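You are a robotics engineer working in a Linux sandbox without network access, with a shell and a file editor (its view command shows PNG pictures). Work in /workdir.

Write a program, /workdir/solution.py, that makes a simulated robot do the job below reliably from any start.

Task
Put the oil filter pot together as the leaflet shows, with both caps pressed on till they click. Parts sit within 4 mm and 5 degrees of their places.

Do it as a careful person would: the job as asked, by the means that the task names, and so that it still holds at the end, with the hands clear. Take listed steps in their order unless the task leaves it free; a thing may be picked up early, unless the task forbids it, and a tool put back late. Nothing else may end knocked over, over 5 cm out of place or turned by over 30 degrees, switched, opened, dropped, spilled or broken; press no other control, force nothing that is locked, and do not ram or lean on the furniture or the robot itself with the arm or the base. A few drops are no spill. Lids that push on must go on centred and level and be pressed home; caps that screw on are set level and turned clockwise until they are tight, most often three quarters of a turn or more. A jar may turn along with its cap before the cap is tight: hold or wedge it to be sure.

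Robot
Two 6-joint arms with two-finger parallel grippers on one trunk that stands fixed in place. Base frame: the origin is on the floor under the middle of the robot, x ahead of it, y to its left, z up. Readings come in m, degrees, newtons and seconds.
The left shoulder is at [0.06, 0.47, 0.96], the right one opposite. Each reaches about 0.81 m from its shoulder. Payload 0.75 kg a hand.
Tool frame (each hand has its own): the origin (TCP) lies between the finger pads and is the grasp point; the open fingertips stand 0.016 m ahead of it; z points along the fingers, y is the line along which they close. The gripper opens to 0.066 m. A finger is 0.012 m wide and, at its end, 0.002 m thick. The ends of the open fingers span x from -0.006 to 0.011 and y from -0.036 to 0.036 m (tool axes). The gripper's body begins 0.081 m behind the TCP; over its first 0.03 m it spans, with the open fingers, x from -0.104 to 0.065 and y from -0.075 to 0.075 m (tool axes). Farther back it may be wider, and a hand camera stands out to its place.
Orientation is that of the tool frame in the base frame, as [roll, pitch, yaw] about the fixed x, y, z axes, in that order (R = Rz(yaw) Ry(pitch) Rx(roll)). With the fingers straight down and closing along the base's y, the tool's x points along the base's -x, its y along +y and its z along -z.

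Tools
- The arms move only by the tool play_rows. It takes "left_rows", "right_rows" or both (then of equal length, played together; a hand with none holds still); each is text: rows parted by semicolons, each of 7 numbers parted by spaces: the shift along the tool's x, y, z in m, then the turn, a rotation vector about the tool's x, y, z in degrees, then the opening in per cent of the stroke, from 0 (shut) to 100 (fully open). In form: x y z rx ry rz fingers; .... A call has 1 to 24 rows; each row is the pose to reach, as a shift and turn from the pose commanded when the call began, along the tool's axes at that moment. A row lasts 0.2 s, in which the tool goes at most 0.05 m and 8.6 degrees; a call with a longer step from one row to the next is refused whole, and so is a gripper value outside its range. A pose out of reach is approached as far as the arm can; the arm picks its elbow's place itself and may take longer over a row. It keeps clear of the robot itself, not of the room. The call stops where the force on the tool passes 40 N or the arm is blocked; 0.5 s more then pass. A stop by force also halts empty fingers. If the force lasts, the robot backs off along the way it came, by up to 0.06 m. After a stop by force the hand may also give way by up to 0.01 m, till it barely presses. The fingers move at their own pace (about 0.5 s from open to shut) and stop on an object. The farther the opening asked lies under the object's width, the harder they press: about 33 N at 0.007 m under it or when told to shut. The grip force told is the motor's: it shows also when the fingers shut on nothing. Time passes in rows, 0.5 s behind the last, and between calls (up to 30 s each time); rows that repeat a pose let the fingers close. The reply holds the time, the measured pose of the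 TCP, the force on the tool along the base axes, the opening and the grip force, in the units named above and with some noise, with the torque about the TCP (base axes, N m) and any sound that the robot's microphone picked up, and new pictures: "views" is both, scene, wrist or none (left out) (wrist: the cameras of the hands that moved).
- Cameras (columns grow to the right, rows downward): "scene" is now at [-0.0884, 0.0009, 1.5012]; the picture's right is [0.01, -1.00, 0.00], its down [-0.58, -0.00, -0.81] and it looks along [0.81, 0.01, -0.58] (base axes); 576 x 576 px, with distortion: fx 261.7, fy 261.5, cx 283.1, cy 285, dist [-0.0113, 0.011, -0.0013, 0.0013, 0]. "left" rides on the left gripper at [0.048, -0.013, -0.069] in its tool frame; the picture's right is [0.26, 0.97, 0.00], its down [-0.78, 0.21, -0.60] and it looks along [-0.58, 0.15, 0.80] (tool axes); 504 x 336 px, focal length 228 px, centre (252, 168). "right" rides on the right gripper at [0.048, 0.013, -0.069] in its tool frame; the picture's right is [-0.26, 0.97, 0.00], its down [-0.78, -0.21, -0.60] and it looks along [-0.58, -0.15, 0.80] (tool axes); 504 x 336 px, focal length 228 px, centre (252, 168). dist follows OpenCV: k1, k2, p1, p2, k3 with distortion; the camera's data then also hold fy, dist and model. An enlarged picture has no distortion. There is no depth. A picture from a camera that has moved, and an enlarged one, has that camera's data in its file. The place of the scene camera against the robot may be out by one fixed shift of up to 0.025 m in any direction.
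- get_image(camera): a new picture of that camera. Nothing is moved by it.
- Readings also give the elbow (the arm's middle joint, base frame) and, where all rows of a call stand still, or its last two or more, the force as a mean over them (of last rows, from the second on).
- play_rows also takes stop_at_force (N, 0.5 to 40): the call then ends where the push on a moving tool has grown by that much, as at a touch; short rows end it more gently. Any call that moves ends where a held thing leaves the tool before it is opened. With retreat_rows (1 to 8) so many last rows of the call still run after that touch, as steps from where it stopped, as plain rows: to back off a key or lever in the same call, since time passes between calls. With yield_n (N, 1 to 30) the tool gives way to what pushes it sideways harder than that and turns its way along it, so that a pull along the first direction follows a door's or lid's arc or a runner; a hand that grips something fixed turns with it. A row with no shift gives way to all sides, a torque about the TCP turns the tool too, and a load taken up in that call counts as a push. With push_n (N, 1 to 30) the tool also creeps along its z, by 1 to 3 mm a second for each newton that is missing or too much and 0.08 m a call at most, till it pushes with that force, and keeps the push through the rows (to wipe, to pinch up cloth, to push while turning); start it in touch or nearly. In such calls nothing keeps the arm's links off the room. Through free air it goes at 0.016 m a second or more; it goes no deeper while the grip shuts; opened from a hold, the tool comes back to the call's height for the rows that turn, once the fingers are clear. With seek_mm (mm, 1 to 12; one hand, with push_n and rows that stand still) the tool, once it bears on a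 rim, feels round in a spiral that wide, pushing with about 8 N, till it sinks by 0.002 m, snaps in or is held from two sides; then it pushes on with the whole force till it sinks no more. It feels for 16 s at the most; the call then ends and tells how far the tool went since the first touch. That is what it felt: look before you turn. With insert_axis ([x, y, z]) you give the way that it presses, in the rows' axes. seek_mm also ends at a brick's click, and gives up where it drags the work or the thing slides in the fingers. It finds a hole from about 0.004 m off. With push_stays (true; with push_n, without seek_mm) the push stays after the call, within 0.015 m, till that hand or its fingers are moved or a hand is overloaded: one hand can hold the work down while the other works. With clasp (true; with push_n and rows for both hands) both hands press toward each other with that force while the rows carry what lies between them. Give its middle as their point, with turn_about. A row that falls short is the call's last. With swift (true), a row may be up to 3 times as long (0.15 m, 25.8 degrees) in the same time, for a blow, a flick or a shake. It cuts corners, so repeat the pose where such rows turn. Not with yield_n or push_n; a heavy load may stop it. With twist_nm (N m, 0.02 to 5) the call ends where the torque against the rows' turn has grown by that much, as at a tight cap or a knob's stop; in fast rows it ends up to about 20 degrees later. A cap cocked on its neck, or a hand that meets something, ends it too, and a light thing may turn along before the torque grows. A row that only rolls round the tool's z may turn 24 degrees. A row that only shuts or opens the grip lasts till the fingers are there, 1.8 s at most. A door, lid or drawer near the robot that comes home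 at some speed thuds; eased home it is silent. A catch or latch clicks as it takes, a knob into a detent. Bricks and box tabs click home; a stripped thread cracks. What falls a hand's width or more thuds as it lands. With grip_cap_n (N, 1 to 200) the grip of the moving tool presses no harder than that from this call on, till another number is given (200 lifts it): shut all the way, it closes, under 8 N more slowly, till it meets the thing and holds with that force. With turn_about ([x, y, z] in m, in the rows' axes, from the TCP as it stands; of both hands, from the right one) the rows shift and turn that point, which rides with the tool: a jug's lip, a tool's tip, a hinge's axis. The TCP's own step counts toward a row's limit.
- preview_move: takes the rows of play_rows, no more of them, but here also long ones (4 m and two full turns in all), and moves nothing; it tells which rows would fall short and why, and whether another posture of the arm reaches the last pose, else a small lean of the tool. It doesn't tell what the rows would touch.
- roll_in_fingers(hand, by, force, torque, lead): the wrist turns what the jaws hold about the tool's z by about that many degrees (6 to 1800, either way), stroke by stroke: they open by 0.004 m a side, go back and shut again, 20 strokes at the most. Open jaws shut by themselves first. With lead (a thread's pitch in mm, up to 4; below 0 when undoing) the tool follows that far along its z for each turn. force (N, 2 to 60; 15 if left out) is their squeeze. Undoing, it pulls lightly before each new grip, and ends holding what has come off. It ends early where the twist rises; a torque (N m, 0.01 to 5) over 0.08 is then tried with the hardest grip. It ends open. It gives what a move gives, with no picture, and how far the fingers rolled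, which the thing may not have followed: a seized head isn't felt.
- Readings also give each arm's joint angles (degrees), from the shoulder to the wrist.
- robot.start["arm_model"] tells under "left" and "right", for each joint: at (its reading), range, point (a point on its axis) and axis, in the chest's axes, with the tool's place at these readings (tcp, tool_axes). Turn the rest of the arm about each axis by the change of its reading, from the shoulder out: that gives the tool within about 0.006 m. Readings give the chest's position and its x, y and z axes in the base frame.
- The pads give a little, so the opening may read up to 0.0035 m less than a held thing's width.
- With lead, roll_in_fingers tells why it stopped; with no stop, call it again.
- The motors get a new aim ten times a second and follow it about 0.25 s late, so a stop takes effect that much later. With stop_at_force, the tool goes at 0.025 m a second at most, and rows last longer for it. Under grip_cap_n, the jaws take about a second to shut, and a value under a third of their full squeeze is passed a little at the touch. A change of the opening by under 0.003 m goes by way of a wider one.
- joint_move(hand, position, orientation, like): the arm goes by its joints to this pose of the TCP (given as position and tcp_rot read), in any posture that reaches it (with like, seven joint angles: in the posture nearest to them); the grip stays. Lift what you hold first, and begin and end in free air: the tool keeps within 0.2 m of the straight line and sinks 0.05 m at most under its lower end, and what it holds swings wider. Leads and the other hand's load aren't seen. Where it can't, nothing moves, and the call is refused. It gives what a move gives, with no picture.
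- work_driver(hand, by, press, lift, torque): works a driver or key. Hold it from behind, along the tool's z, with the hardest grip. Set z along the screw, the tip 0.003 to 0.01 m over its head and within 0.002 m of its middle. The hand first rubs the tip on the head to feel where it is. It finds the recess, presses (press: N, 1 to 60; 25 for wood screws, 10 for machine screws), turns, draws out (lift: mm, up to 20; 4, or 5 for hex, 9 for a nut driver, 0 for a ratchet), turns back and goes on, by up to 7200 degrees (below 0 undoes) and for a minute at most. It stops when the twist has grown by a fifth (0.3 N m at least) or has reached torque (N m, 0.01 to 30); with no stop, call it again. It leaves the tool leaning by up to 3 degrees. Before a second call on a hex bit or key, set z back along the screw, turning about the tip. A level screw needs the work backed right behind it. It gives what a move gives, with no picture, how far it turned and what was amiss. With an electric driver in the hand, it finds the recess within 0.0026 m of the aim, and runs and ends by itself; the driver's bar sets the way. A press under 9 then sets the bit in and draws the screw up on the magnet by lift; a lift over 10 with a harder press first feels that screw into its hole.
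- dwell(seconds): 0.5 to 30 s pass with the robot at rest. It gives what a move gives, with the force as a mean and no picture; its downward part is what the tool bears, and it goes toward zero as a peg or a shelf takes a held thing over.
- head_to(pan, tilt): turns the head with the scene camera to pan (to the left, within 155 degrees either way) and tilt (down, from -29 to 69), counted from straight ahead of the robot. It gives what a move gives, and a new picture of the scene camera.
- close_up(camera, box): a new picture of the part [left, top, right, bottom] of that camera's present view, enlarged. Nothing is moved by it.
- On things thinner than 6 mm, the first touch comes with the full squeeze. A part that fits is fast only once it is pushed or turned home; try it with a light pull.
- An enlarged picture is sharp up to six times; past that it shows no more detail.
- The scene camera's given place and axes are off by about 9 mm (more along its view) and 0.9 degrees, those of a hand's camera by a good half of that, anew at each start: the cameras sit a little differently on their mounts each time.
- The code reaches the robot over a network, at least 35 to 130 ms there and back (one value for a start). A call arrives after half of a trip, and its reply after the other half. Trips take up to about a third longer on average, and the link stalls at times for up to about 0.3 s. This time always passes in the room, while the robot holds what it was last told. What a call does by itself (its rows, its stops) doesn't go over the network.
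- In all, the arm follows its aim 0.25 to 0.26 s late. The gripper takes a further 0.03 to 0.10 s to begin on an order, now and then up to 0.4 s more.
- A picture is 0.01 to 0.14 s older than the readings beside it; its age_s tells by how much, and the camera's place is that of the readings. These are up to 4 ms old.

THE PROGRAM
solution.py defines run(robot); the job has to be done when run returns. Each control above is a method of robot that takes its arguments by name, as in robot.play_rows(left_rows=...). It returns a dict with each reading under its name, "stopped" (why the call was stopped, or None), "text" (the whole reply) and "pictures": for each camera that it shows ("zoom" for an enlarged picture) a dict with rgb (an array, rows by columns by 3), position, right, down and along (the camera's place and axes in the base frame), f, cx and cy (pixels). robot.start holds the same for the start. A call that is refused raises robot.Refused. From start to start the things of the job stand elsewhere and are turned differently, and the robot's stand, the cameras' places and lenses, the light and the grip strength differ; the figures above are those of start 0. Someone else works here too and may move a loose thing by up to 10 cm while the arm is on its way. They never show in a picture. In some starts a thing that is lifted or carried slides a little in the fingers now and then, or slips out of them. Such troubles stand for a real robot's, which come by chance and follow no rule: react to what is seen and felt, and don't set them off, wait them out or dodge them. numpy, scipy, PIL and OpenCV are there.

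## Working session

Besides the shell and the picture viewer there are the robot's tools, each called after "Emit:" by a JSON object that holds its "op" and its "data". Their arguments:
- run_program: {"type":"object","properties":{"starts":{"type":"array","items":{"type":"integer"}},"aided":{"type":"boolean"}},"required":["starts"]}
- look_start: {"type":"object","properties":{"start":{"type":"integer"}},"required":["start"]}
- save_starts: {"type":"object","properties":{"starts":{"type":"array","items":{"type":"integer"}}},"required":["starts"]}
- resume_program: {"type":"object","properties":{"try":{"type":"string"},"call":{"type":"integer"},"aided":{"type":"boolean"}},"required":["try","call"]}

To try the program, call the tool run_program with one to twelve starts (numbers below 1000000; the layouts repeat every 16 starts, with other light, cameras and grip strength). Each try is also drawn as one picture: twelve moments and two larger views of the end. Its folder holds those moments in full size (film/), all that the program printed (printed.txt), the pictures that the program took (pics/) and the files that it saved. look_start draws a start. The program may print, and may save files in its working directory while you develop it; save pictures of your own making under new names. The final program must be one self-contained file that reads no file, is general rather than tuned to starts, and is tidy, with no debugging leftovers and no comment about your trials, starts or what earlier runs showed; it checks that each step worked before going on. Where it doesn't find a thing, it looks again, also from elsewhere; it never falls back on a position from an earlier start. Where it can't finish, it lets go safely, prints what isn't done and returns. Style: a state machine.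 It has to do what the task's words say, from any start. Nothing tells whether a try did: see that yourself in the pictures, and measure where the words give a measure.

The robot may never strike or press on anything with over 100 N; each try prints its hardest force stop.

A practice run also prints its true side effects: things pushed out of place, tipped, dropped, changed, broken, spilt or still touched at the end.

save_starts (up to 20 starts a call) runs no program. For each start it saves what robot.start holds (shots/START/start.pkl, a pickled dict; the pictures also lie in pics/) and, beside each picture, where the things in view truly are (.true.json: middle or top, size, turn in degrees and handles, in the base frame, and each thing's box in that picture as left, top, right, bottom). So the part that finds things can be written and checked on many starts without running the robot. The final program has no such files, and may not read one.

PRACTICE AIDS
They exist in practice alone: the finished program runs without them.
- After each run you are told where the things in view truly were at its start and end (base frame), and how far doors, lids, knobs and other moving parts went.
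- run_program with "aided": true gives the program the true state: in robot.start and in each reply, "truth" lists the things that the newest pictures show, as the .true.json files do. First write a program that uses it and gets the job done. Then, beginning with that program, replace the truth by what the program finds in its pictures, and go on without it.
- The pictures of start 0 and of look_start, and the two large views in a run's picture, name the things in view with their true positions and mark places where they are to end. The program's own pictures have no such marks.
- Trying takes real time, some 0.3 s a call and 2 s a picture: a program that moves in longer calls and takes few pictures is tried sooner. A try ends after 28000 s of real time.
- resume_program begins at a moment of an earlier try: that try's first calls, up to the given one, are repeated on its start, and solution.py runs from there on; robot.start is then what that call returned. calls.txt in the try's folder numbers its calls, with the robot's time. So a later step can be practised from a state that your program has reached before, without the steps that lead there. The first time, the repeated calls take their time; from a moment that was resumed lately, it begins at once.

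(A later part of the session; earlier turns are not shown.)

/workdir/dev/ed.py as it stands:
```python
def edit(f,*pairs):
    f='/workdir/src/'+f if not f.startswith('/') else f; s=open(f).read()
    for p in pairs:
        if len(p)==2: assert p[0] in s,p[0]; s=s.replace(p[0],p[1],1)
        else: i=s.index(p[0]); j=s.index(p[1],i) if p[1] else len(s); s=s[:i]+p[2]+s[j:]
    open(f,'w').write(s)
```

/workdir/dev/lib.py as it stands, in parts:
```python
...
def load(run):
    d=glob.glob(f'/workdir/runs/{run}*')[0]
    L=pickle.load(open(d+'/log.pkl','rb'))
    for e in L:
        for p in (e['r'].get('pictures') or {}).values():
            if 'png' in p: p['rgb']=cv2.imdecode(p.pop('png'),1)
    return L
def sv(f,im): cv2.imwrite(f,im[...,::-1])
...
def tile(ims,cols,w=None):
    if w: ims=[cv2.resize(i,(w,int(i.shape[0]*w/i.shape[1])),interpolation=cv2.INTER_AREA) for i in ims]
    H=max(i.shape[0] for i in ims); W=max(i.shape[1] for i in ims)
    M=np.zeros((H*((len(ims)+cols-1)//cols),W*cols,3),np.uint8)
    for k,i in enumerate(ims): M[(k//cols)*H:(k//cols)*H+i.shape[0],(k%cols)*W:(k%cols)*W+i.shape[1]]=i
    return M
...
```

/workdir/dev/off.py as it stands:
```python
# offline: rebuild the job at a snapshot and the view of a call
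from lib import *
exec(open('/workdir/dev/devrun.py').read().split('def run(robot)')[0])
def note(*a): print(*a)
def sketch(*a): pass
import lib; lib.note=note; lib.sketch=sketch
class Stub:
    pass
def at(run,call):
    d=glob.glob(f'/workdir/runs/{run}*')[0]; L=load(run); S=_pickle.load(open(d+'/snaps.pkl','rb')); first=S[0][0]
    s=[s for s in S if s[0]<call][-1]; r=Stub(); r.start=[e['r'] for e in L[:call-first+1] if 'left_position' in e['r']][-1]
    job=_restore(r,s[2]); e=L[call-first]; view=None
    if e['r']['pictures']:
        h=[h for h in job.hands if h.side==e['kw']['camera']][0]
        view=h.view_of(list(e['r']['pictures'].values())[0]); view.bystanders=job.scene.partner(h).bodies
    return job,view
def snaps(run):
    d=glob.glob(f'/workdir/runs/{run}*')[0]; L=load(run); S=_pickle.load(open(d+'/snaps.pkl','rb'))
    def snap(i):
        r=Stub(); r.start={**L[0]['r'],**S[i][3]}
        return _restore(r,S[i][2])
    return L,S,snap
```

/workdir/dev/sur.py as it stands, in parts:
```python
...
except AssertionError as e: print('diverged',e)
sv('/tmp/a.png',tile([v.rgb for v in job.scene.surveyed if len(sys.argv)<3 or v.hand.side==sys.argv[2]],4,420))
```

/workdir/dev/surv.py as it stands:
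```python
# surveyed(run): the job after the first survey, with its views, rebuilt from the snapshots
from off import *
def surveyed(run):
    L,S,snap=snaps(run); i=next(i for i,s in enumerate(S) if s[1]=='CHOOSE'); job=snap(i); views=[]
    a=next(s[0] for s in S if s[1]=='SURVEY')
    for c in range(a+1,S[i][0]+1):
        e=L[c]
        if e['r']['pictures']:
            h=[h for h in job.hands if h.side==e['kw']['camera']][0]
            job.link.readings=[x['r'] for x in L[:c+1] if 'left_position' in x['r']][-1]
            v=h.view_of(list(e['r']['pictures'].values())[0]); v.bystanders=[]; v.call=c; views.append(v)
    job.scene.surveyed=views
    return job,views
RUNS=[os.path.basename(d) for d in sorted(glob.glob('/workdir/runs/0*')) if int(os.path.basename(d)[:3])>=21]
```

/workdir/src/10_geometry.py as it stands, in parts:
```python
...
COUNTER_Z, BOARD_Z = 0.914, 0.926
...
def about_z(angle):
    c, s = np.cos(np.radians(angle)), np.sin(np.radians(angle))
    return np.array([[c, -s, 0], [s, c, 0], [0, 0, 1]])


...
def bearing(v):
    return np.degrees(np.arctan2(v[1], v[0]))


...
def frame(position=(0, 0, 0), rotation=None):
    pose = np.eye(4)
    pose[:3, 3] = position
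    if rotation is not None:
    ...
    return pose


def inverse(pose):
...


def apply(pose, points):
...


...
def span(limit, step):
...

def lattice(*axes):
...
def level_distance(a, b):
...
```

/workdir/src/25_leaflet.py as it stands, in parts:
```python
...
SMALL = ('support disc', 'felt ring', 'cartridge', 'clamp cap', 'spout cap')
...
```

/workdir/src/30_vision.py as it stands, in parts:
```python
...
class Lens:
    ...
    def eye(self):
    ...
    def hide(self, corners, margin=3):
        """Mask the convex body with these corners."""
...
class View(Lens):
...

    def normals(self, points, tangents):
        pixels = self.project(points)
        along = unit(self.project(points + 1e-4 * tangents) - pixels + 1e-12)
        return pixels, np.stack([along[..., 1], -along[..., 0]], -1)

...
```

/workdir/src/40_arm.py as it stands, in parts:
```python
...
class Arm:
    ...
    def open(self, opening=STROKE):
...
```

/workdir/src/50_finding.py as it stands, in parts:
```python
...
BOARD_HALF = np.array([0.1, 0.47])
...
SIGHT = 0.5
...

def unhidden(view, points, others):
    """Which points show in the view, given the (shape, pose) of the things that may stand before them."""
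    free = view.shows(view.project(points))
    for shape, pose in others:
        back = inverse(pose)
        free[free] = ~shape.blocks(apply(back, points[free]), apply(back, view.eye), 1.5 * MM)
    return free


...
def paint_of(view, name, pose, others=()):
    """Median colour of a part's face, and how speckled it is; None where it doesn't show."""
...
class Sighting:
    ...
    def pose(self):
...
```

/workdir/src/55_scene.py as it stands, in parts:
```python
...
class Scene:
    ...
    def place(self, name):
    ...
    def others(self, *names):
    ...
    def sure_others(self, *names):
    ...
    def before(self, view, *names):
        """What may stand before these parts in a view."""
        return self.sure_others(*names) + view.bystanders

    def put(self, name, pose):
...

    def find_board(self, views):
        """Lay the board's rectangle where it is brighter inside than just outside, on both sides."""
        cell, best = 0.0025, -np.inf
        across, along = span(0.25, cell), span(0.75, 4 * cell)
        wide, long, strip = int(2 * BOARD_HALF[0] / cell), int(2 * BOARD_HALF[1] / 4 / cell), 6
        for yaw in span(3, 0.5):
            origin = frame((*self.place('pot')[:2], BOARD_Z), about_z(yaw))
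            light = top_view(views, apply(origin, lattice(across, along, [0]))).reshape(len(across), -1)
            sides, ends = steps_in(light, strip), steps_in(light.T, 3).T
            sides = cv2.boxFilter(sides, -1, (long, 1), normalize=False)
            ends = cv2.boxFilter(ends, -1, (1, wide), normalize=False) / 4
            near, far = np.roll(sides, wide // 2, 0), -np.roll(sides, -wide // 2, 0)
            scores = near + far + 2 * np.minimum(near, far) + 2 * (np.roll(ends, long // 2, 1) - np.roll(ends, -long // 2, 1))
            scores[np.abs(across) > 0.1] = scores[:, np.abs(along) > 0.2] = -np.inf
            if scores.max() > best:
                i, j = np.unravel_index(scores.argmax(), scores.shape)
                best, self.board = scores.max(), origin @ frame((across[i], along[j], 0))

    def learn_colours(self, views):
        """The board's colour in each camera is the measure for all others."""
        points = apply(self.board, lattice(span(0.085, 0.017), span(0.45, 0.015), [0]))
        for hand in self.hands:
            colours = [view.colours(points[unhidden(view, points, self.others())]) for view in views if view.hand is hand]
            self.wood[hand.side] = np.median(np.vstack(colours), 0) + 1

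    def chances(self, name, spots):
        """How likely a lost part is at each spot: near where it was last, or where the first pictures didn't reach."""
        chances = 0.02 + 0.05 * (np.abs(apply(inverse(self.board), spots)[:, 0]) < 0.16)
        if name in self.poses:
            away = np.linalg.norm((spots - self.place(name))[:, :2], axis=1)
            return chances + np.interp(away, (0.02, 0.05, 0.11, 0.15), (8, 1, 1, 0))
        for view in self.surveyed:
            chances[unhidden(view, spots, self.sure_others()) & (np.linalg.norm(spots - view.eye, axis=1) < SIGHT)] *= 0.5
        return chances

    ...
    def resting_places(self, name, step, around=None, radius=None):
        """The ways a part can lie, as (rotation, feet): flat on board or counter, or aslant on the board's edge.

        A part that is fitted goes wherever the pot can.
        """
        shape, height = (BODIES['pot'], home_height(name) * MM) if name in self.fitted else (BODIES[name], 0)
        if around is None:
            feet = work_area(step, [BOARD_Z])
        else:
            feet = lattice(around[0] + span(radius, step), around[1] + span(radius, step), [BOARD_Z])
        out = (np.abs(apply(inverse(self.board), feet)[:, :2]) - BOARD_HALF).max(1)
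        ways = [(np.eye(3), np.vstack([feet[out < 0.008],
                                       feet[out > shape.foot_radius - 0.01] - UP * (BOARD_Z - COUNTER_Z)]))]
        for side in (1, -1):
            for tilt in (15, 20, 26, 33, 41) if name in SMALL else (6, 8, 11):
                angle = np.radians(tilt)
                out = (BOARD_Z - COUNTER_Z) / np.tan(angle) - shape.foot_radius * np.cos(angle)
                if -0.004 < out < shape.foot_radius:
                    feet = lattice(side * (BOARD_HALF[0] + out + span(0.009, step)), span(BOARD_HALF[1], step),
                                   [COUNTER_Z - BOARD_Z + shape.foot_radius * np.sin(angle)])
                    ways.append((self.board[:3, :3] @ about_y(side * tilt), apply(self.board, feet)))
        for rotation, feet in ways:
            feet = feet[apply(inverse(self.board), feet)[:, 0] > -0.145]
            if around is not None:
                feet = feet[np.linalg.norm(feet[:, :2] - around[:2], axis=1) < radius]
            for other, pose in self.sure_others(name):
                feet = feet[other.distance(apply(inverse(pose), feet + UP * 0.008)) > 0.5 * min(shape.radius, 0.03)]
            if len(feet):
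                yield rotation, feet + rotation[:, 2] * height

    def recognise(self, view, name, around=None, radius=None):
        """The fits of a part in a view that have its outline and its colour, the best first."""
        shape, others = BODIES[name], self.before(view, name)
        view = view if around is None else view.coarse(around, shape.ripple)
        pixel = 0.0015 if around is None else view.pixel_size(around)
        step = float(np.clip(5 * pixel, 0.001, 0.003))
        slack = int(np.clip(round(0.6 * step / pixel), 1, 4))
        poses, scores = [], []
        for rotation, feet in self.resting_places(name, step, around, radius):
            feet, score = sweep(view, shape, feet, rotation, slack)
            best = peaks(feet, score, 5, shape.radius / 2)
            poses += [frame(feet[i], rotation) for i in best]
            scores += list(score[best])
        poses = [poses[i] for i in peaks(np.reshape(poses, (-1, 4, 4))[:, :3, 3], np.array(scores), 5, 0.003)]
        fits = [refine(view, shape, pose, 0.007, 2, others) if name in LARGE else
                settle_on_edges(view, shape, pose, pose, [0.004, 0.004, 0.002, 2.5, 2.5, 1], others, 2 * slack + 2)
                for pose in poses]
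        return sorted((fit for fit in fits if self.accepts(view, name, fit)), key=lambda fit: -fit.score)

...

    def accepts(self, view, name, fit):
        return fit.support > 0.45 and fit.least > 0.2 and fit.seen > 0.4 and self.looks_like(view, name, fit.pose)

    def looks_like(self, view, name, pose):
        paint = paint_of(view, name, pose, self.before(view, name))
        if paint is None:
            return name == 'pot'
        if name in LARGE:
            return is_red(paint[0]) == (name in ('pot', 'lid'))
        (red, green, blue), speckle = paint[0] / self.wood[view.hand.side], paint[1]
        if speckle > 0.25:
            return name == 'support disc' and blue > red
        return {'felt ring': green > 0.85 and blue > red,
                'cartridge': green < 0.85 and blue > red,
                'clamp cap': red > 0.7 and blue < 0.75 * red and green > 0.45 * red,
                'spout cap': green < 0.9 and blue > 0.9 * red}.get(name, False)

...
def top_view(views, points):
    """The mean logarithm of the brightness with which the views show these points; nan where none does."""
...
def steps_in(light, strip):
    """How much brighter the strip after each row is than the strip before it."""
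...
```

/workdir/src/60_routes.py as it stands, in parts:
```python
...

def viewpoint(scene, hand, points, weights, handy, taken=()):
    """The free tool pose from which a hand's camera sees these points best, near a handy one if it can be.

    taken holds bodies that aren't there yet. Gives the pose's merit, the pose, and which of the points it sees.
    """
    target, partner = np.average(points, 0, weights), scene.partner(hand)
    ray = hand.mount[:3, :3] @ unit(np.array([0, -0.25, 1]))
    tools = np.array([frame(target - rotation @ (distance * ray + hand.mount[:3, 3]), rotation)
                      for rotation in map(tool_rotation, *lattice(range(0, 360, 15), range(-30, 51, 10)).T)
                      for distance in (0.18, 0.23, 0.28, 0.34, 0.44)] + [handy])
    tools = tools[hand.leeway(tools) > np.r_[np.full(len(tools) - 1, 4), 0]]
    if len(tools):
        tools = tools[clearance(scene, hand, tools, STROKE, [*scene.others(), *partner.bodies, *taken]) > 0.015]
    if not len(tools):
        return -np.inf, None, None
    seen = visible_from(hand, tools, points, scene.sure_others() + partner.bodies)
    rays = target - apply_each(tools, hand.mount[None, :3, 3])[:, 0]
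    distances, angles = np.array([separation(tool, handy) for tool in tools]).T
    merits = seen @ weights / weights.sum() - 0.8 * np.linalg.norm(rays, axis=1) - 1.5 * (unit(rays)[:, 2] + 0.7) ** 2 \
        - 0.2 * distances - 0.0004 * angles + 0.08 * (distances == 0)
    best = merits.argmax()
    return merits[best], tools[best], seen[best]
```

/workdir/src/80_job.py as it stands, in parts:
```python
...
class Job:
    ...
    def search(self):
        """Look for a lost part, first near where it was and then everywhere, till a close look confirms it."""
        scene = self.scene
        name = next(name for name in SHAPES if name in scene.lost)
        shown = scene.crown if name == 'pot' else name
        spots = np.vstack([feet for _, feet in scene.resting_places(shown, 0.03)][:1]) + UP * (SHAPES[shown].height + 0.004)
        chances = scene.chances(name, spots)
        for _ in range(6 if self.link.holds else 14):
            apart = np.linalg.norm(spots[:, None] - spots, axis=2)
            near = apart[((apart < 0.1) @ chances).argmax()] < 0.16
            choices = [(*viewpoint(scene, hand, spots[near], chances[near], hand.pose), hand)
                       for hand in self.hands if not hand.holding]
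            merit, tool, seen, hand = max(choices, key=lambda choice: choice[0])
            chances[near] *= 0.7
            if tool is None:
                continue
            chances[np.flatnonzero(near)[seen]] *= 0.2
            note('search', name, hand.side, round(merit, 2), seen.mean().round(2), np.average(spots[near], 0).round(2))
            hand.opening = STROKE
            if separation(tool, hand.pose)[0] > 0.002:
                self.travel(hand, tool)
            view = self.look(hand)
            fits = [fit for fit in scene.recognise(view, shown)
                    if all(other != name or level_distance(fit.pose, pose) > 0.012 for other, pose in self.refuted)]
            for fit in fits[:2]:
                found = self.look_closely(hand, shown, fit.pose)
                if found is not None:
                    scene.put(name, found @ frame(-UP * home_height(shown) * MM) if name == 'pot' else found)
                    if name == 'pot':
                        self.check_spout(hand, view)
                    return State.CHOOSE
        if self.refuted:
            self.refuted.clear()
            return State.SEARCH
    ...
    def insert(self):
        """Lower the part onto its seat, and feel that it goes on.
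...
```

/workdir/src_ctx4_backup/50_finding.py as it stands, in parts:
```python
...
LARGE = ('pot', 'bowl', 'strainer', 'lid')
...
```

```bash
cd /workdir; export OMP_NUM_THREADS=1 OPENBLAS_NUM_THREADS=1; cp -r src /tmp/src_ctx10; cd dev; python3 - <<'EOF'
from ed import edit
edit('50_finding.py',
("def unhidden(view, points, others):", '''class Board:
    """The board, with the middle of its top as the origin."""

    @staticmethod
    def beside(points):
        return (np.abs(points[:, :2]) - BOARD_HALF).max(1)

    @classmethod
    def blocks(cls, points, eye, slack):
        """Which points beside the board its edge hides from an eye."""
        at_top = points + (eye - points) * points[:, 2:] / (points[:, 2:] - eye[2])
        return (points[:, 2] < 0) & (cls.beside(points) > 0) & (cls.beside(at_top) < slack)


def unhidden(view, points, others):'''))
edit('55_scene.py',
("        return self.sure_others(*names) + view.bystanders\n", "        return self.sure_others(*names) + view.bystanders + [(Board, self.board)] * (self.board is not None)\n"),
("    def find_board(self, views):", "    def learn_colours", '''    def find_board(self, views):
        """Lay the board's rectangle under the large parts, where it is brighter inside than just outside."""
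        cell, best = 0.0025, -np.inf
        across, along = span(0.25, cell), span(0.75, 4 * cell)
        wide, long, strip = int(2 * BOARD_HALF[0] / cell), int(2 * BOARD_HALF[1] / 4 / cell), 6
        views = [view.without([apply(pose, shape.skin) for shape, pose in self.others()]) for view in views]
        for yaw in span(3, 0.5):
            origin = frame((*self.place('pot')[:2], BOARD_Z), about_z(yaw))
            light = top_view(views, apply(origin, lattice(across, along, [0]))).reshape(len(across), -1)
            sides, ends = steps_in(light, strip), steps_in(light.T, 2).T
            sides = cv2.boxFilter(sides, -1, (long, 1), normalize=False)
            ends = cv2.boxFilter(ends, -1, (1, wide), normalize=False) / 4
            near, far = np.roll(sides, wide // 2, 0), -np.roll(sides, -wide // 2, 0)
            scores = near + far + 2 * np.minimum(near, far) + 2 * (np.roll(ends, long // 2, 1) - np.roll(ends, -long // 2, 1))
            parts = apply(inverse(origin), np.array([self.place(name) for name in self.poses]))
            scores -= 200 * np.maximum(np.abs(along[:, None] - parts[:, 1]).max(1) - BOARD_HALF[1], 0)
            scores[np.abs(across) > 0.1] = -np.inf
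            if scores.max() > best:
                i, j = np.unravel_index(scores.argmax(), scores.shape)
                best, self.board = scores.max(), origin @ frame((across[i], along[j], 0))

'''),
("        out = (np.abs(apply(inverse(self.board), feet)[:, :2]) - BOARD_HALF).max(1)\n", "        out = Board.beside(apply(inverse(self.board), feet))\n"))
edit('30_vision.py',
("    def normals(self, points, tangents):", '''    def without(self, bodies):
        """The view with some convex bodies masked, each given by its corners."""
        view = copy(self)
        view.hidden = self.hidden.copy()
        for corners in bodies:
            view.hide(corners, 2)
        return view

    def normals(self, points, tangents):'''))
EOF
cd ..; cat > /tmp/b.py <<'EOF'
import sys; sys.path.insert(0,'/workdir/dev')
from surv import *
ims=[]
for run in RUNS:
    job,views=surveyed(run)
    sc=job.scene; old=sc.board; sc.poses={n:p for n,p in sc.poses.items() if n in LARGE}; t=time.time(); sc.find_board(views); b=inverse(sc.board)
    print(run,len(views),'%.1fs'%(time.time()-t),'old',(old[:2,3]*1000).round(),round(bearing(old[:,0]),1),'board',(sc.board[:2,3]*1000).round(),round(bearing(sc.board[:,0]),1),{n:(apply(b,sc.place(n))[:2]*1000).round().tolist() for n in LARGE if n in sc.poses})
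    if run in ('029_start25','029_start27','029_start30','029_start45','028_start26','028_start16'):
        across,along=span(.25,.002),span(.75,.002); origin=frame((*sc.place('pot')[:2],BOARD_Z))
        views=[view.without([apply(pose, shape.skin) for shape, pose in sc.others()]) for view in views]
        light=top_view(views,apply(origin,lattice(across,along,[0]))).reshape(len(across),-1)
        im=np.nan_to_num((np.exp(light)-20)).clip(0,255).astype(np.uint8)[::-1,::-1]; im=np.ascontiguousarray(np.dstack([im]*3))
        c=apply(inverse(origin)@sc.board,np.array([[1,1,0],[1,-1,0],[-1,-1,0],[-1,1,0]])*[.1,.47,0]); u=np.c_[(.75-c[:,1])/.002,(.25-c[:,0])/.002].astype(np.int32)
        cv2.polylines(im,[u],True,(0,255,0),1); cv2.putText(im,run,(5,15),0,.5,(255,255,0)); ims.append(im)
sv('/tmp/a.png',tile(ims,2))
EOF
python3 /tmp/b.py
```

```text
021_start1 9 0.7s old [445.  11.] 0.5 board [445.  21.] 0.5 {'pot': [18.0, 0.0], 'bowl': [-54.0, 422.0], 'strainer': [-25.0, -224.0], 'lid': [-6.0, -423.0]}
022_start0 18 1.2s old [490. -38.] 0.5 board [490. -28.] 0.5 {'pot': [18.0, 0.0], 'bowl': [19.0, 450.0], 'strainer': [-6.0, -233.0], 'lid': [37.0, -399.0]}
023_start13 9 0.6s old [545. 117.] -0.5 board [545. 117.] -0.5 {'pot': [-52.0, 10.0], 'bowl': [-47.0, 447.0], 'strainer': [1.0, -218.0], 'lid': [-47.0, -405.0]}
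024_start4 9 0.6s old [453.  63.] 1.5 board [453.  63.] 1.5 {'pot': [18.0, 10.0], 'bowl': [-10.0, 423.0], 'strainer': [-54.0, -204.0], 'lid': [-1.0, -378.0]}
025_start15 9 0.7s old [446. 107.] -0.5 board [449. 107.] -1.0 {'pot': [17.0, 0.0], 'bowl': [31.0, 464.0], 'strainer': [1.0, -215.0], 'lid': [-1.0, -387.0]}
025_start2 9 0.6s old [395.  64.] -1.0 board [396.  74.] -1.0 {'pot': [15.0, 0.0], 'bowl': [-54.0, 408.0], 'strainer': [0.0, -217.0], 'lid': [0.0, -389.0]}
026_start5 9 0.6s old [453.  27.] -1.5 board [453.  26.] -1.0 {'pot': [18.0, 10.0], 'bowl': [1.0, 428.0], 'strainer': [-1.0, -209.0], 'lid': [-32.0, -398.0]}
026_start6 9 1.0s old [457. 112.] 2.0 board [456. 122.] 2.0 {'pot': [18.0, 0.0], 'bowl': [-36.0, 409.0], 'strainer': [1.0, -218.0], 'lid': [-0.0, -390.0]}
026_start7 9 1.0s old [514.  -1.] 0.0 board [516.  -0.] 0.5 {'pot': [-28.0, 10.0], 'bowl': [52.0, 395.0], 'strainer': [-1.0, -214.0], 'lid': [-17.0, -399.0]}
027_start12 9 0.7s old [394. 106.] 1.0 board [394. 116.] 0.5 {'pot': [2.0, -30.0], 'bowl': [33.0, 421.0], 'strainer': [43.0, -218.0], 'lid': [4.0, -378.0]}
027_start23 9 0.6s old [518.  -4.] 0.0 board [518.  -4.] 0.0 {'pot': [-25.0, 10.0], 'bowl': [52.0, 395.0], 'strainer': [2.0, -214.0], 'lid': [-14.0, -398.0]}
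027_start8 9 0.6s old [452. -42.] 1.0 board [452. -43.] 1.5 {'pot': [15.0, 10.0], 'bowl': [60.0, 447.0], 'strainer': [0.0, -207.0], 'lid': [-1.0, -379.0]}
028_start16 18 1.1s old [492. -37.] 0.5 board [492. -37.] 0.5 {'pot': [15.0, 10.0], 'bowl': [16.0, 458.0], 'strainer': [-7.0, -222.0], 'lid': [37.0, -388.0]}
028_start19 9 0.6s old [443. 125.] 0.5 board [443. 115.] 0.5 {'pot': [15.0, -0.0], 'bowl': [18.0, 461.0], 'strainer': [1.0, -216.0], 'lid': [-39.0, -401.0]}
028_start26 9 0.6s old [492.  78.] -0.5 board [495.  78.] -1.0 {'pot': [18.0, 10.0], 'bowl': [20.0, 444.0], 'strainer': [29.0, -197.0], 'lid': [-44.0, -388.0]}
028_start29 9 0.7s old [545. 117.] -0.5 board [547. 107.] -0.5 {'pot': [-55.0, 20.0], 'bowl': [-50.0, 461.0], 'strainer': [-1.0, -209.0], 'lid': [-49.0, -397.0]}
029_start25 9 0.7s old [392. 235.] 1.0 board [394. 155.] 1.0 {'pot': [20.0, -40.0], 'bowl': [43.0, 414.0], 'strainer': [-0.0, -255.0], 'lid': [-31.0, -450.0]}
029_start27 9 0.7s old [402. 238.] 0.0 board [399. 108.] -0.5 {'pot': [18.0, 0.0], 'bowl': [-50.0, 414.0], 'strainer': [0.0, -218.0], 'lid': [-3.0, -390.0]}
029_start30 9 0.6s old [431. -23.] 0.5 board [431. -23.] 0.5 {'pot': [15.0, 0.0], 'bowl': [69.0, 400.0], 'strainer': [1.0, -215.0], 'lid': [35.0, -398.0]}
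029_start45 18 1.9s old [544. 121.] -0.5 board [544. 111.] -0.5 {'pot': [-50.0, 20.0], 'bowl': [-48.0, 460.0], 'strainer': [3.0, -212.0], 'lid': [-46.0, -399.0]}
```

View /tmp/a.png

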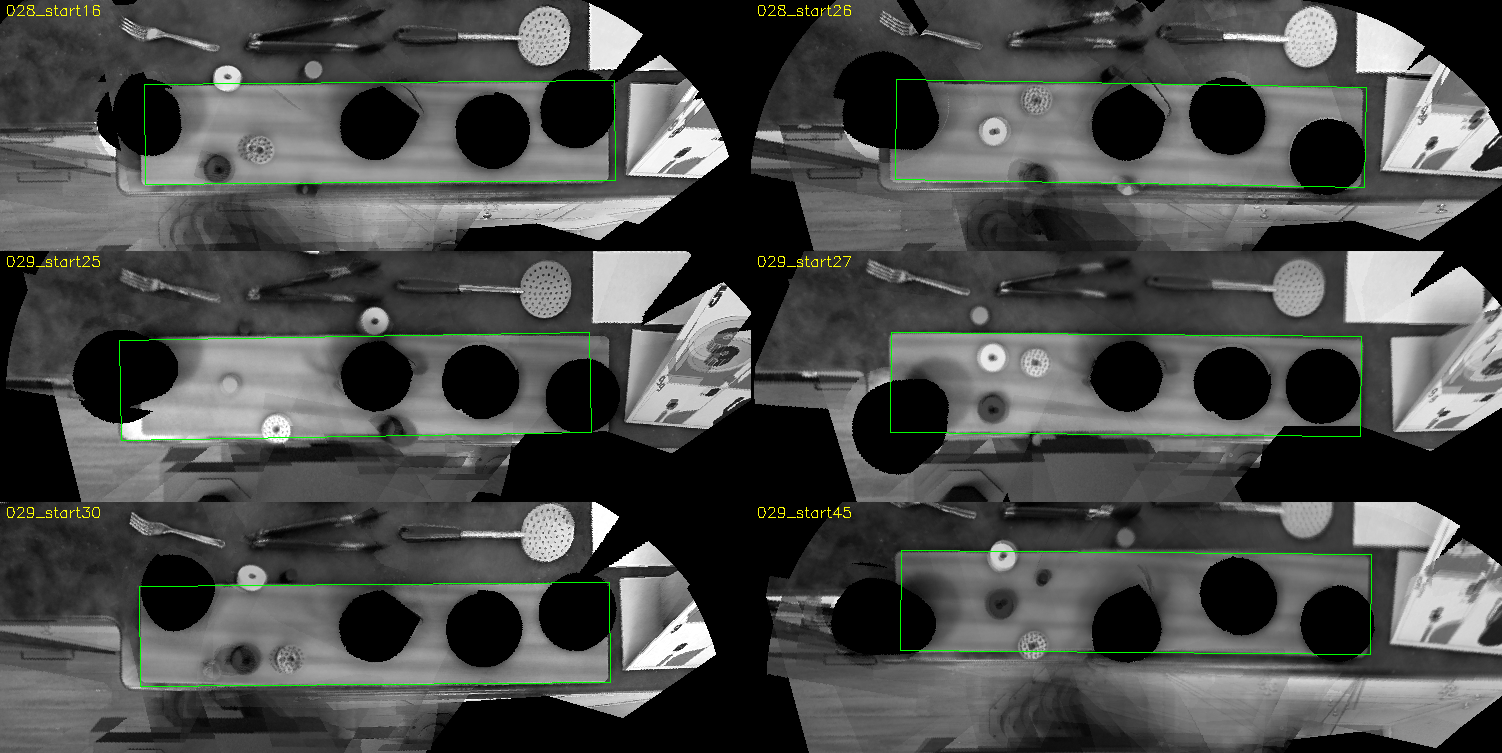

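```bash
cd /workdir/dev; export OMP_NUM_THREADS=1 OPENBLAS_NUM_THREADS=1; python3 - <<'EOF'
from ed import edit
edit('55_scene.py',
('''        """Lay the board's rectangle under the large parts, where it is brighter inside than just outside."""
''','''        """Lay the board's rectangle where it is brighter inside than just outside.

        Parts may hide most of its ends, so it counts too that it lies evenly under the pot and under the row of parts.
        """
'''),
("            parts = apply(inverse(origin)", "            scores[np.abs(across)", '''            row = [apply(inverse(origin), self.place(name))[1] for name in self.poses]
            for middle in (0, (min(row) + max(row)) / 2):
                scores -= np.interp(np.abs(along - middle), (0.01, 0.04, 0.2), (0, 5, 12))
'''))
EOF
cd ..; python3 /tmp/b.py | cut -c1-200
```

```text
021_start1 9 1.0s old [445.  11.] 0.5 board [445.  21.] 0.5 {'pot': [18.0, 0.0], 'bowl': [-54.0, 422.0], 'strainer': [-25.0, -224.0], 'lid': [-6.0, -423.0]}
022_start0 18 2.2s old [490. -38.] 0.5 board [490. -28.] 0.5 {'pot': [18.0, 0.0], 'bowl': [19.0, 450.0], 'strainer': [-6.0, -233.0], 'lid': [37.0, -399.0]}
023_start13 9 1.2s old [545. 117.] -0.5 board [545. 117.] -0.5 {'pot': [-52.0, 10.0], 'bowl': [-47.0, 447.0], 'strainer': [1.0, -218.0], 'lid': [-47.0, -405.0]}
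024_start4 9 1.1s old [453.  63.] 1.5 board [453.  73.] 1.5 {'pot': [18.0, 0.0], 'bowl': [-10.0, 413.0], 'strainer': [-54.0, -214.0], 'lid': [-1.0, -388.0]}
025_start15 9 1.0s old [446. 107.] -0.5 board [449. 107.] -1.0 {'pot': [17.0, 0.0], 'bowl': [31.0, 464.0], 'strainer': [1.0, -215.0], 'lid': [-1.0, -387.0]}
025_start2 9 1.0s old [395.  64.] -1.0 board [396.  74.] -1.0 {'pot': [15.0, 0.0], 'bowl': [-54.0, 408.0], 'strainer': [0.0, -217.0], 'lid': [0.0, -389.0]}
026_start5 9 0.8s old [453.  27.] -1.5 board [453.  26.] -1.0 {'pot': [18.0, 10.0], 'bowl': [1.0, 428.0], 'strainer': [-1.0, -209.0], 'lid': [-32.0, -398.0]}
026_start6 9 0.8s old [457. 112.] 2.0 board [456. 122.] 2.0 {'pot': [18.0, 0.0], 'bowl': [-36.0, 409.0], 'strainer': [1.0, -218.0], 'lid': [-0.0, -390.0]}
026_start7 9 0.9s old [514.  -1.] 0.0 board [516.  -0.] 0.5 {'pot': [-28.0, 10.0], 'bowl': [52.0, 395.0], 'strainer': [-1.0, -214.0], 'lid': [-17.0, -399.0]}
027_start12 9 0.9s old [394. 106.] 1.0 board [394. 106.] 1.0 {'pot': [3.0, -20.0], 'bowl': [36.0, 431.0], 'strainer': [41.0, -209.0], 'lid': [1.0, -368.0]}
027_start23 9 0.7s old [518.  -4.] 0.0 board [518.  -4.] 0.0 {'pot': [-25.0, 10.0], 'bowl': [52.0, 395.0], 'strainer': [2.0, -214.0], 'lid': [-14.0, -398.0]}
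027_start8 9 0.8s old [452. -42.] 1.0 board [452. -33.] 1.5 {'pot': [15.0, 0.0], 'bowl': [60.0, 437.0], 'strainer': [0.0, -217.0], 'lid': [-1.0, -389.0]}
028_start16 18 1.8s old [492. -37.] 0.5 board [492. -27.] 0.5 {'pot': [15.0, 0.0], 'bowl': [16.0, 448.0], 'strainer': [-7.0, -232.0], 'lid': [37.0, -398.0]}
028_start19 9 1.0s old [443. 125.] 0.5 board [443. 115.] 0.5 {'pot': [15.0, -0.0], 'bowl': [18.0, 461.0], 'strainer': [1.0, -216.0], 'lid': [-39.0, -401.0]}
028_start26 9 1.0s old [492.  78.] -0.5 board [495.  78.] -1.0 {'pot': [18.0, 10.0], 'bowl': [20.0, 444.0], 'strainer': [29.0, -197.0], 'lid': [-44.0, -388.0]}
028_start29 9 0.9s old [545. 117.] -0.5 board [547. 117.] -0.5 {'pot': [-55.0, 10.0], 'bowl': [-50.0, 451.0], 'strainer': [-1.0, -219.0], 'lid': [-49.0, -407.0]}
029_start25 9 1.1s old [392. 235.] 1.0 board [394. 125.] 1.0 {'pot': [20.0, -10.0], 'bowl': [43.0, 444.0], 'strainer': [-0.0, -225.0], 'lid': [-31.0, -420.0]}
029_start27 9 1.1s old [402. 238.] 0.0 board [399. 108.] -0.5 {'pot': [18.0, 0.0], 'bowl': [-50.0, 414.0], 'strainer': [0.0, -218.0], 'lid': [-3.0, -390.0]}
029_start30 9 1.0s old [431. -23.] 0.5 board [431. -23.] 0.5 {'pot': [15.0, 0.0], 'bowl': [69.0, 400.0], 'strainer': [1.0, -215.0], 'lid': [35.0, -398.0]}
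029_start45 18 2.2s old [544. 121.] -0.5 board [544. 121.] -0.5 {'pot': [-50.0, 10.0], 'bowl': [-48.0, 450.0], 'strainer': [3.0, -222.0], 'lid': [-46.0, -409.0]}
```

```bash
cd /workdir; export OMP_NUM_THREADS=1 OPENBLAS_NUM_THREADS=1; cat > /tmp/c.py <<'EOF'
import sys; sys.path.insert(0,'/workdir/dev')
from surv import *
part=int(sys.argv[1]); rows=[]
for run in RUNS[part::2]:
    job,views=surveyed(run); sc=job.scene; ref=dict(sc.poses); lost=set(sc.lost)
    if run=='029_start27': ref['spout cap']=frame((.293,.289,.914)); lost=set()
    sc.poses={n:p for n,p in sc.poses.items() if n in LARGE}; sc.lost=set(); sc.find_board(views); sc.learn_colours(views)
    sc.accepts=lambda v,n,f: True
    for name in SMALL:
        for v in views[:9]:
            for k,f in enumerate(sc.recognise(v,name)):
                p=paint_of(v,name,f.pose,sc.before(v,name))
                rows.append(dict(run=run,name=name,call=v.call,rank=k,sup=f.support,least=f.least,seen=f.seen,pose=f.pose,col=None if p is None else p[0]/sc.wood[v.hand.side],sp=None if p is None else p[1],
                    true=name in ref and name not in lost and level_distance(f.pose,ref[name])<.012,known=name in ref and name not in lost,looks=sc.looks_like(v,name,f.pose),local=apply(inverse(sc.board),f.pose[:3,3]),dist=np.linalg.norm(f.pose[:3,3]-v.eye)))
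        if name in ref and name not in lost: sc.poses[name]=ref[name]
pickle.dump(rows,open(f'/tmp/rows{part}.pkl','wb'))
EOF
(python3 /tmp/c.py 0 & python3 /tmp/c.py 1; wait)
```

```text
(no output)
```

```bash
cd /workdir; export OMP_NUM_THREADS=1 OPENBLAS_NUM_THREADS=1; cat > /tmp/d.py <<'EOF'
import pickle,numpy as np
np.set_printoptions(suppress=True,linewidth=200,precision=2)
R=sum((pickle.load(open(f'/tmp/rows{k}.pkl','rb')) for k in (0,1)),[])
for name in ('spout cap','cartridge','clamp cap','felt ring','support disc'):
    rows=[r for r in R if r['name']==name]
    # best row per view and place
    T={}
    for r in rows:
        if r['true']: T.setdefault((r['run'],r['call']),r)
    T=list(T.values()); F=[r for r in rows if not r['true'] and r['known']]
    ok=lambda r,s=.45,l=.2: r['sup']>s and r['least']>l and r['seen']>.4
    print('==',name,'true',len(T),'outline ok',sum(map(ok,T)),'accepted',sum(ok(r) and r['looks'] for r in T),'| false',len(F),'outline ok',sum(map(ok,F)),'accepted',sum(ok(r) and r['looks'] for r in F),
       '| loose: true',sum(ok(r,.35,.05) and r['looks'] for r in T),'false',sum(ok(r,.35,.05) and r['looks'] for r in F), 'unknown',{r['run'] for r in rows if not r['known']})
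    C=np.array([r['col'] for r in T if r['col'] is not None and ok(r,.35,.05)])
    print('  green',np.percentile(C[:,1],[0,5,25,50,75,95,100]),'blue/red',np.percentile(C[:,2]/C[:,0],[0,5,25,50,75,95,100]),'speckle',np.percentile([r['sp'] for r in T if r['sp'] is not None],[0,5,25,50,75,95,100]))
    for r in T:
        if ok(r) and not r['looks']: print('   colour fails',r['run'],r['call'],r['col'],r['sp'] and round(r['sp'],2),round(r['sup'],2))
    if name=='spout cap':
        for r in rows:
            if r['run']=='029_start27' and (r['true'] or r['sup']>.4): print('   27',r['true'],r['call'],r['rank'],'%.2f %.2f %.2f'%(r['sup'],r['least'],r['seen']),r['col'],r['local']*1000,r['looks'])
        for r in F:
            if ok(r): print('   false',r['run'],r['call'],r['rank'],'%.2f %.2f %.2f'%(r['sup'],r['least'],r['seen']),r['col'],(r['local']*1000).round(),r['looks'])
EOF
python3 /tmp/d.py | cut -c1-190 | head -150
```

```text
== spout cap true 75 outline ok 73 accepted 72 | false 763 outline ok 66 accepted 20 | loose: true 72 false 91 unknown set()
  green [0.07 0.24 0.33 0.38 0.45 0.69 0.92] blue/red [0.46 1.13 1.24 1.29 1.37 1.42 1.44] speckle [0.02 0.02 0.03 0.03 0.04 0.08 0.2 ]
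   colour fails 029_start27 12 [0.81 0.92 1.12] 0.04 0.63
   27 False 8 0 0.46 0.20 1.00 [0.38 0.44 0.5 ] [213.3  -55.39 -11.51] True
   27 False 8 1 0.46 0.37 1.00 [0.24 0.25 0.3 ] [198.52 -38.66 -12.29] True
   27 True 12 0 0.63 0.57 0.64 [0.81 0.92 1.12] [-104.8   183.6    -0.39] False
   27 True 12 4 0.00 0.00 0.00 [0.72 0.83 1.01] [-111.56  177.08  -12.  ] True
   27 True 17 0 0.51 0.26 0.65 [0.6  0.69 0.84] [-99.09 184.11  -0.24] True
   27 True 17 3 0.00 0.00 0.00 [0.6  0.69 0.85] [-106.9   181.42  -12.08] True
   27 False 19 1 0.44 0.34 0.62 [0.86 0.98 1.27] [  14.73 -257.64    0.08] False
   27 False 21 0 0.42 0.35 1.00 [1.12 1.27 1.53] [ 239.1  -338.66  -12.51] False
   27 False 23 0 0.46 0.18 0.68 [0.63 0.7  0.85] [ -35.95 -208.01   -0.06] True
   27 False 25 0 0.41 0.36 1.00 [1.16 1.08 1.22] [ 335.84 -248.32  -12.35] False
   false 021_start1 12 2 0.50 0.42 1.00 [0.01 0.01 0.02] [119. 130. -12.] True
   false 021_start1 15 0 0.50 0.45 0.92 [1.2  0.48 0.53] [197. 244. -13.] False
   false 021_start1 15 1 0.47 0.33 1.00 [0.71 0.52 0.36] [-51. 583. -12.] False
   false 021_start1 21 0 0.50 0.39 0.65 [0.44 0.48 0.58] [ -27. -266.    0.] False
   false 021_start1 25 0 0.49 0.38 0.57 [0.85 0.97 1.21] [-83. 158.  -1.] False
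   false 023_start13 8 0 0.56 0.22 1.00 None [113.  57.  -5.] False
   false 023_start13 8 1 0.51 0.21 1.00 None [113.  25.  -5.] False
   false 023_start13 10 1 0.46 0.38 0.65 [1.46 0.97 0.29] [121.  10. -13.] False
   false 023_start13 19 0 0.49 0.29 0.70 [1.02 1.18 1.54] [   7. -253.    1.] False
   false 025_start15 25 2 0.52 0.36 0.67 [0.78 0.86 1.05] [ -31. -207.    1.] False
   false 025_start15 25 3 0.52 0.44 0.65 [0.65 0.72 0.86] [  39. -236.   -0.] False
   false 026_start5 15 2 0.56 0.35 0.46 [0.57 0.56 0.69] [102. 198.  -6.] True
   false 026_start7 19 1 0.45 0.37 0.67 [0.96 1.09 1.32] [   4. -180.   -0.] False
   false 026_start7 21 0 0.48 0.32 0.67 [0.89 0.99 1.23] [  13. -183.    0.] False
   false 026_start7 21 1 0.47 0.27 0.67 [0.76 0.82 0.97] [ -13. -183.   -0.] True
   false 026_start7 23 0 0.50 0.43 0.61 [0.73 0.8  0.96] [ -14. -253.    1.] True
   false 028_start16 12 2 0.45 0.43 0.95 [0.04 0.03 0.03] [-111.  159.  -12.] False
   false 028_start16 15 0 0.45 0.22 1.00 [0.53 0.36 0.13] [-77. 635. -12.] False
   false 028_start16 23 2 0.50 0.30 0.57 [0.62 0.67 0.76] [-33. 238.   0.] False
   false 028_start16 25 1 0.52 0.34 0.95 [0.53 0.58 0.67] [-110.  163.  -12.] True
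   false 028_start26 10 1 0.46 0.31 0.76 [0.01 0.02 0.02] [113.  57. -12.] True
   false 028_start26 12 0 0.67 0.65 0.76 [0.01 0.01 0.01] [113.  59. -12.] False
   false 028_start26 12 1 0.52 0.46 1.00 [0.01 0.01 0.01] [105.  72.  -0.] False
   false 028_start26 15 0 0.46 0.30 1.00 [0.49 0.37 0.17] [-88. 557. -12.] False
   false 028_start26 15 1 0.45 0.25 1.00 [0.45 0.35 0.16] [-89. 631. -13.] False
   false 028_start26 17 0 0.49 0.42 1.00 [1.27 0.61 0.71] [186. 245. -12.] False
   false 028_start26 19 1 0.49 0.32 0.67 [1.21 1.45 1.93] [  10. -184.    0.] False
   false 028_start26 19 3 0.45 0.33 0.65 [0.52 0.6  0.77] [  43. -237.    1.] True
   false 028_start26 21 0 0.60 0.51 0.65 [0.51 0.58 0.72] [  27. -239.    1.] False
   false 028_start26 21 1 0.51 0.31 0.70 [0.52 0.58 0.69] [   9. -221.   -1.] True
   false 028_start26 23 0 0.53 0.38 0.57 [0.79 0.91 1.15] [   6. -163.   -0.] False
   false 028_start26 25 1 0.58 0.51 0.62 [0.03 0.01 0.01] [111.  21. -12.] False
   false 028_start26 25 2 0.56 0.47 0.62 [0.03 0.01 0.01] [101.   7.   0.] False
   false 028_start26 25 3 0.51 0.42 0.70 [0.74 0.87 1.07] [  -4. -206.    0.] False
   false 029_start25 15 0 0.48 0.34 1.00 [0.68 0.74 0.85] [226. 478. -12.] True
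   false 029_start25 23 0 0.47 0.23 0.68 [0.68 0.74 0.89] [ -38. -228.    0.] False
   false 029_start25 25 0 0.49 0.46 1.00 [0.93 0.88 1.05] [ 327. -262.  -12.] True
   false 029_start30 15 0 0.50 0.24 1.00 [0.6  0.45 0.24] [-34. 622. -12.] False
   false 029_start30 21 0 0.53 0.44 0.67 [0.48 0.53 0.61] [ -33. -207.   -0.] False
   false 029_start30 21 1 0.48 0.33 0.67 [0.49 0.55 0.64] [  23. -186.    0.] False
   false 022_start0 12 2 0.50 0.41 1.00 [0.39 0.43 0.52] [-109.  153.   -0.] True
   false 022_start0 12 3 0.47 0.37 0.95 [0.02 0.02 0.01] [-110.  159.  -13.] False
   false 022_start0 15 0 0.47 0.26 1.00 [0.54 0.35 0.11] [-73. 642. -12.] False
   false 022_start0 25 2 0.47 0.31 1.00 [0.02 0.01 0.01] [-109.  121.  -12.] False
   false 022_start0 25 3 0.46 0.28 1.00 [0.51 0.55 0.64] [-108.  165.  -12.] True
   false 024_start4 17 0 0.49 0.40 0.91 [1.12 0.49 0.54] [183. 238. -12.] False
   false 025_start2 10 1 0.45 0.33 1.00 [0.39 0.41 0.46] [204. -66. -12.] True
   false 025_start2 19 0 0.45 0.21 0.68 [0.65 0.72 0.82] [ -33. -199.    0.] False
   false 025_start2 25 0 0.67 0.47 0.54 [1.08 0.94 1.1 ] [ 328. -254.  -12.] False
   false 026_start6 15 3 0.45 0.38 0.76 [0.8  0.79 0.79] [ 85. 443.  -0.] True
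   false 026_start6 19 0 0.51 0.40 0.96 [0.91 0.9  1.12] [-89. -69.  -0.] False
   false 026_start6 19 1 0.47 0.35 1.00 [0.92 1.02 1.27] [-104.  -64.   -6.] False
   false 026_start6 19 2 0.56 0.46 0.57 [0.9  1.06 1.33] [  28. -222.   -0.] False
   false 026_start6 21 0 0.52 0.46 0.67 [0.84 0.95 1.19] [  25. -199.    0.] False
   false 027_start12 8 0 0.48 0.35 0.61 [0.8  0.87 1.03] [110. 110.  -5.] True
   false 027_start12 10 0 0.47 0.24 1.00 [0.33 0.35 0.39] [199. -44. -12.] True
   false 028_start19 10 2 0.45 0.28 1.00 [0.29 0.3  0.34] [202. -64. -12.] True
   false 028_start19 17 1 0.60 0.48 0.95 [0.61 0.69 0.85] [-108.   69.  -12.] True
   false 028_start19 19 0 0.54 0.34 0.67 [1.09 1.3  1.75] [  26. -238.    0.] False
   false 028_start29 8 0 0.63 0.45 1.00 None [109.  52.  -5.] False
   false 028_start29 8 1 0.63 0.44 1.00 None [108.  53.  -4.] False
   false 028_start29 19 0 0.63 0.53 0.65 [0.84 0.98 1.23] [   6. -259.   -1.] False
   false 029_start27 8 0 0.46 0.20 1.00 [0.38 0.44 0.5 ] [213. -55. -12.] True
   false 029_start27 8 1 0.46 0.37 1.00 [0.24 0.25 0.3 ] [199. -39. -12.] True
   false 029_start45 8 0 0.59 0.25 1.00 None [114.  53.  -4.] False
   false 029_start45 12 0 0.45 0.31 1.00 [1.44 0.65 0.76] [194. 247. -12.] False
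== cartridge true 67 outline ok 61 accepted 61 | false 823 outline ok 7 accepted 0 | loose: true 61 false 5 unknown set()
  green [0.34 0.37 0.47 0.5  0.54 0.58 0.59] blue/red [1.27 1.37 1.42 1.44 1.45 1.47 1.51] speckle [0.01 0.02 0.02 0.03 0.04 0.05 0.06]
== clamp cap true 64 outline ok 61 accepted 61 | false 707 outline ok 41 accepted 4 | loose: true 61 false 12 unknown {'023_start13'}
  green [0.61 0.68 0.87 1.04 1.13 1.29 1.5 ] blue/red [0.09 0.11 0.19 0.24 0.37 0.59 0.68] speckle [0.01 0.01 0.01 0.02 0.02 0.03 0.06]
== felt ring true 67 outline ok 66 accepted 66 | false 797 outline ok 76 accepted 6 | loose: true 66 false 25 unknown set()
  green [1.08 1.37 1.55 1.62 1.7  1.84 2.01] blue/red [1.24 1.28 1.31 1.34 1.36 1.42 1.44] speckle [0.   0.01 0.01 0.01 0.02 0.04 0.04]
== support disc true 70 outline ok 66 accepted 65 | false 758 outline ok 153 accepted 2 | loose: true 65 false 9 unknown {'026_start6'}
  green [0.44 0.51 0.74 0.92 1.15 1.59 1.83] blue/red [1.02 1.18 1.32 1.4  1.46 1.56 1.6 ] speckle [0.14 0.36 0.53 0.66 0.73 0.81 0.95]
   colour fails 029_start25 12 [1.34 1.61 2.13] 0.14 0.51
```

```bash
cd /workdir/dev; export OMP_NUM_THREADS=1 OPENBLAS_NUM_THREADS=1; python3 - <<'EOF'
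from ed import edit
edit('55_scene.py',
("        chances = 0.02 + 0.05 * (np.abs(apply(inverse(self.board), spots)[:, 0]) < 0.16)\n",
 "        chances = np.interp(Board.beside(apply(inverse(self.board), spots)), (0.045, 0.1), (0.07, 0.005))\n"),
("< SIGHT)] *= 0.5", "< SIGHT)] *= 0.7"),
("    def recognise(self, view, name, around=None, radius=None):", "    def recognise(self, view, name, around=None, radius=None, doubt=0.0):"),
("if self.accepts(view, name, fit)), key", "if self.accepts(view, name, fit, doubt)), key"),
("    def accepts(self, view, name, fit):", "    def looks_like", '''    def accepts(self, view, name, fit, doubt=0.0):
        return min(fit.support - 0.45, fit.least - 0.2, fit.seen - 0.4) > -doubt and self.looks_like(view, name, fit.pose)

'''),
("'spout cap': green < 0.9 and", "'spout cap': green < 1.15 and"))
edit('60_routes.py',
("def viewpoint(scene, hand, points, weights, handy, taken=()):", "def viewpoint(scene, hand, points, weights, handy, taken=(), used=()):"),
("    taken holds bodies that aren't there yet. Gives the pose's merit, the pose, and which of the points it sees.\n",
 "    taken holds bodies that aren't there yet, and used the eyes that have looked in vain.\n    Gives the pose's merit, the pose, and which of the points it sees.\n"),
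("    best = merits.argmax()\n    return merits[best], tools[best]", "    merits -= 0.3 * sum(np.linalg.norm(target - rays - eye, axis=1) < 0.06 for eye in used)\n    best = merits.argmax()\n    return merits[best], tools[best]"))
edit('80_job.py',
("        chances = scene.chances(name, spots)\n        for _ in range(6 if self.link.holds else 14):", "        chances, eyes, doubted = scene.chances(name, spots), [], [pose for other, pose in self.refuted if other == name] * 2\n        for _ in range(6 if self.link.holds else 20):"),
("chances[near], hand.pose), hand)", "chances[near], hand.pose, used=eyes), hand)"),
("            fits = [fit for fit in scene.recognise(view, shown)\n", "                found = self.look_closely", '''            eyes.append(view.eye)
            fits = [fit for fit in scene.recognise(view, shown, doubt=0.1)
                    if sum(level_distance(fit.pose, pose) < 0.012 for pose in doubted) < 2]
            for fit in fits[:2]:
                doubted.append(fit.pose)
'''))
EOF
cd ..; cat > /tmp/e.py <<'EOF'
import sys; sys.path.insert(0,'/workdir/dev')
from off import *
ims=[]
for c in (40,43):
    L=load('029_start25')
    job,v=at('029_start25',c+1 if 0 else c)
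    if v is None: print(c,L[c]['name']); continue
    ims.append(cv2.resize(v.rgb,None,fx=1.5,fy=1.5,interpolation=cv2.INTER_CUBIC))
sv('/tmp/a.png',tile(ims,2))
EOF
python3 /tmp/e.py; sed -n 36,46p runs/029_start25/calls.txt | cut -c1-120; grep -h " spout [0-9]" runs/02[2-9]*/notes.txt | tr '\n' ';'
```

```text
36 90.7 s play_rows
37 92.7 s play_rows
38 98.4 s play_rows
39 99.6 s play_rows
40 99.7 s get_image
41 100.6 s close_up
42 103.3 s play_rows
43 103.4 s get_image
44 126.9 s play_rows
45 127.0 s get_image
46 128.6 s play_rows
45 spout 90 1.58 -0.24;62 spout 86 0.45 0.01;25 spout 304 0.39 -0.03;88 spout 302 0.26 -0.07;108 spout 312 0.21 -0.07;142 spout 298 0.11 0.02;25 spout 92 0.76 -0.05;25 spout 88 0.74 -0.01;53 spout 84 0.56 0.05;25 spout 88 0.39 -0.18;25 spout 90 0.41 -0.13;42 spout 88 0.15 0.01;25 spout 92 0.55 -0.09;25 spout 226 0.66 -0.04;45 spout 200 0.2 0.03;25 spout 12 0.79 -0.19;25 spout 224 0.67 -0.02;45 spout 204 0.26 -0.1;25 spout 90 0.86 0.03;41 spout 88 0.61 0.01;228 spout 100 0.3 0.01;45 spout 90 1.54 -0.39;76 spout 66 0.32 0.07;25 spout 90 0.8 -0.08;25 spout 90 0.58 -0.04;63 spout 112 0.2 0.02;25 spout 304 1.0 -0.01;42 spout 334 0.16 -0.05;75 spout 336 0.17 0.03;104 spout 30 0.18 0.03;25 spout 90 -0.04 -0.23;43 spout 80 0.05 0.02;25 spout 88 0.38 -0.14;25 spout 90 0.73 -0.08;41 spout 66 0.32 0.05;45 spout 304 0.92 -0.2;62 spout 330 0.08 -0.03;95 spout 18 0.07 0.07;
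```

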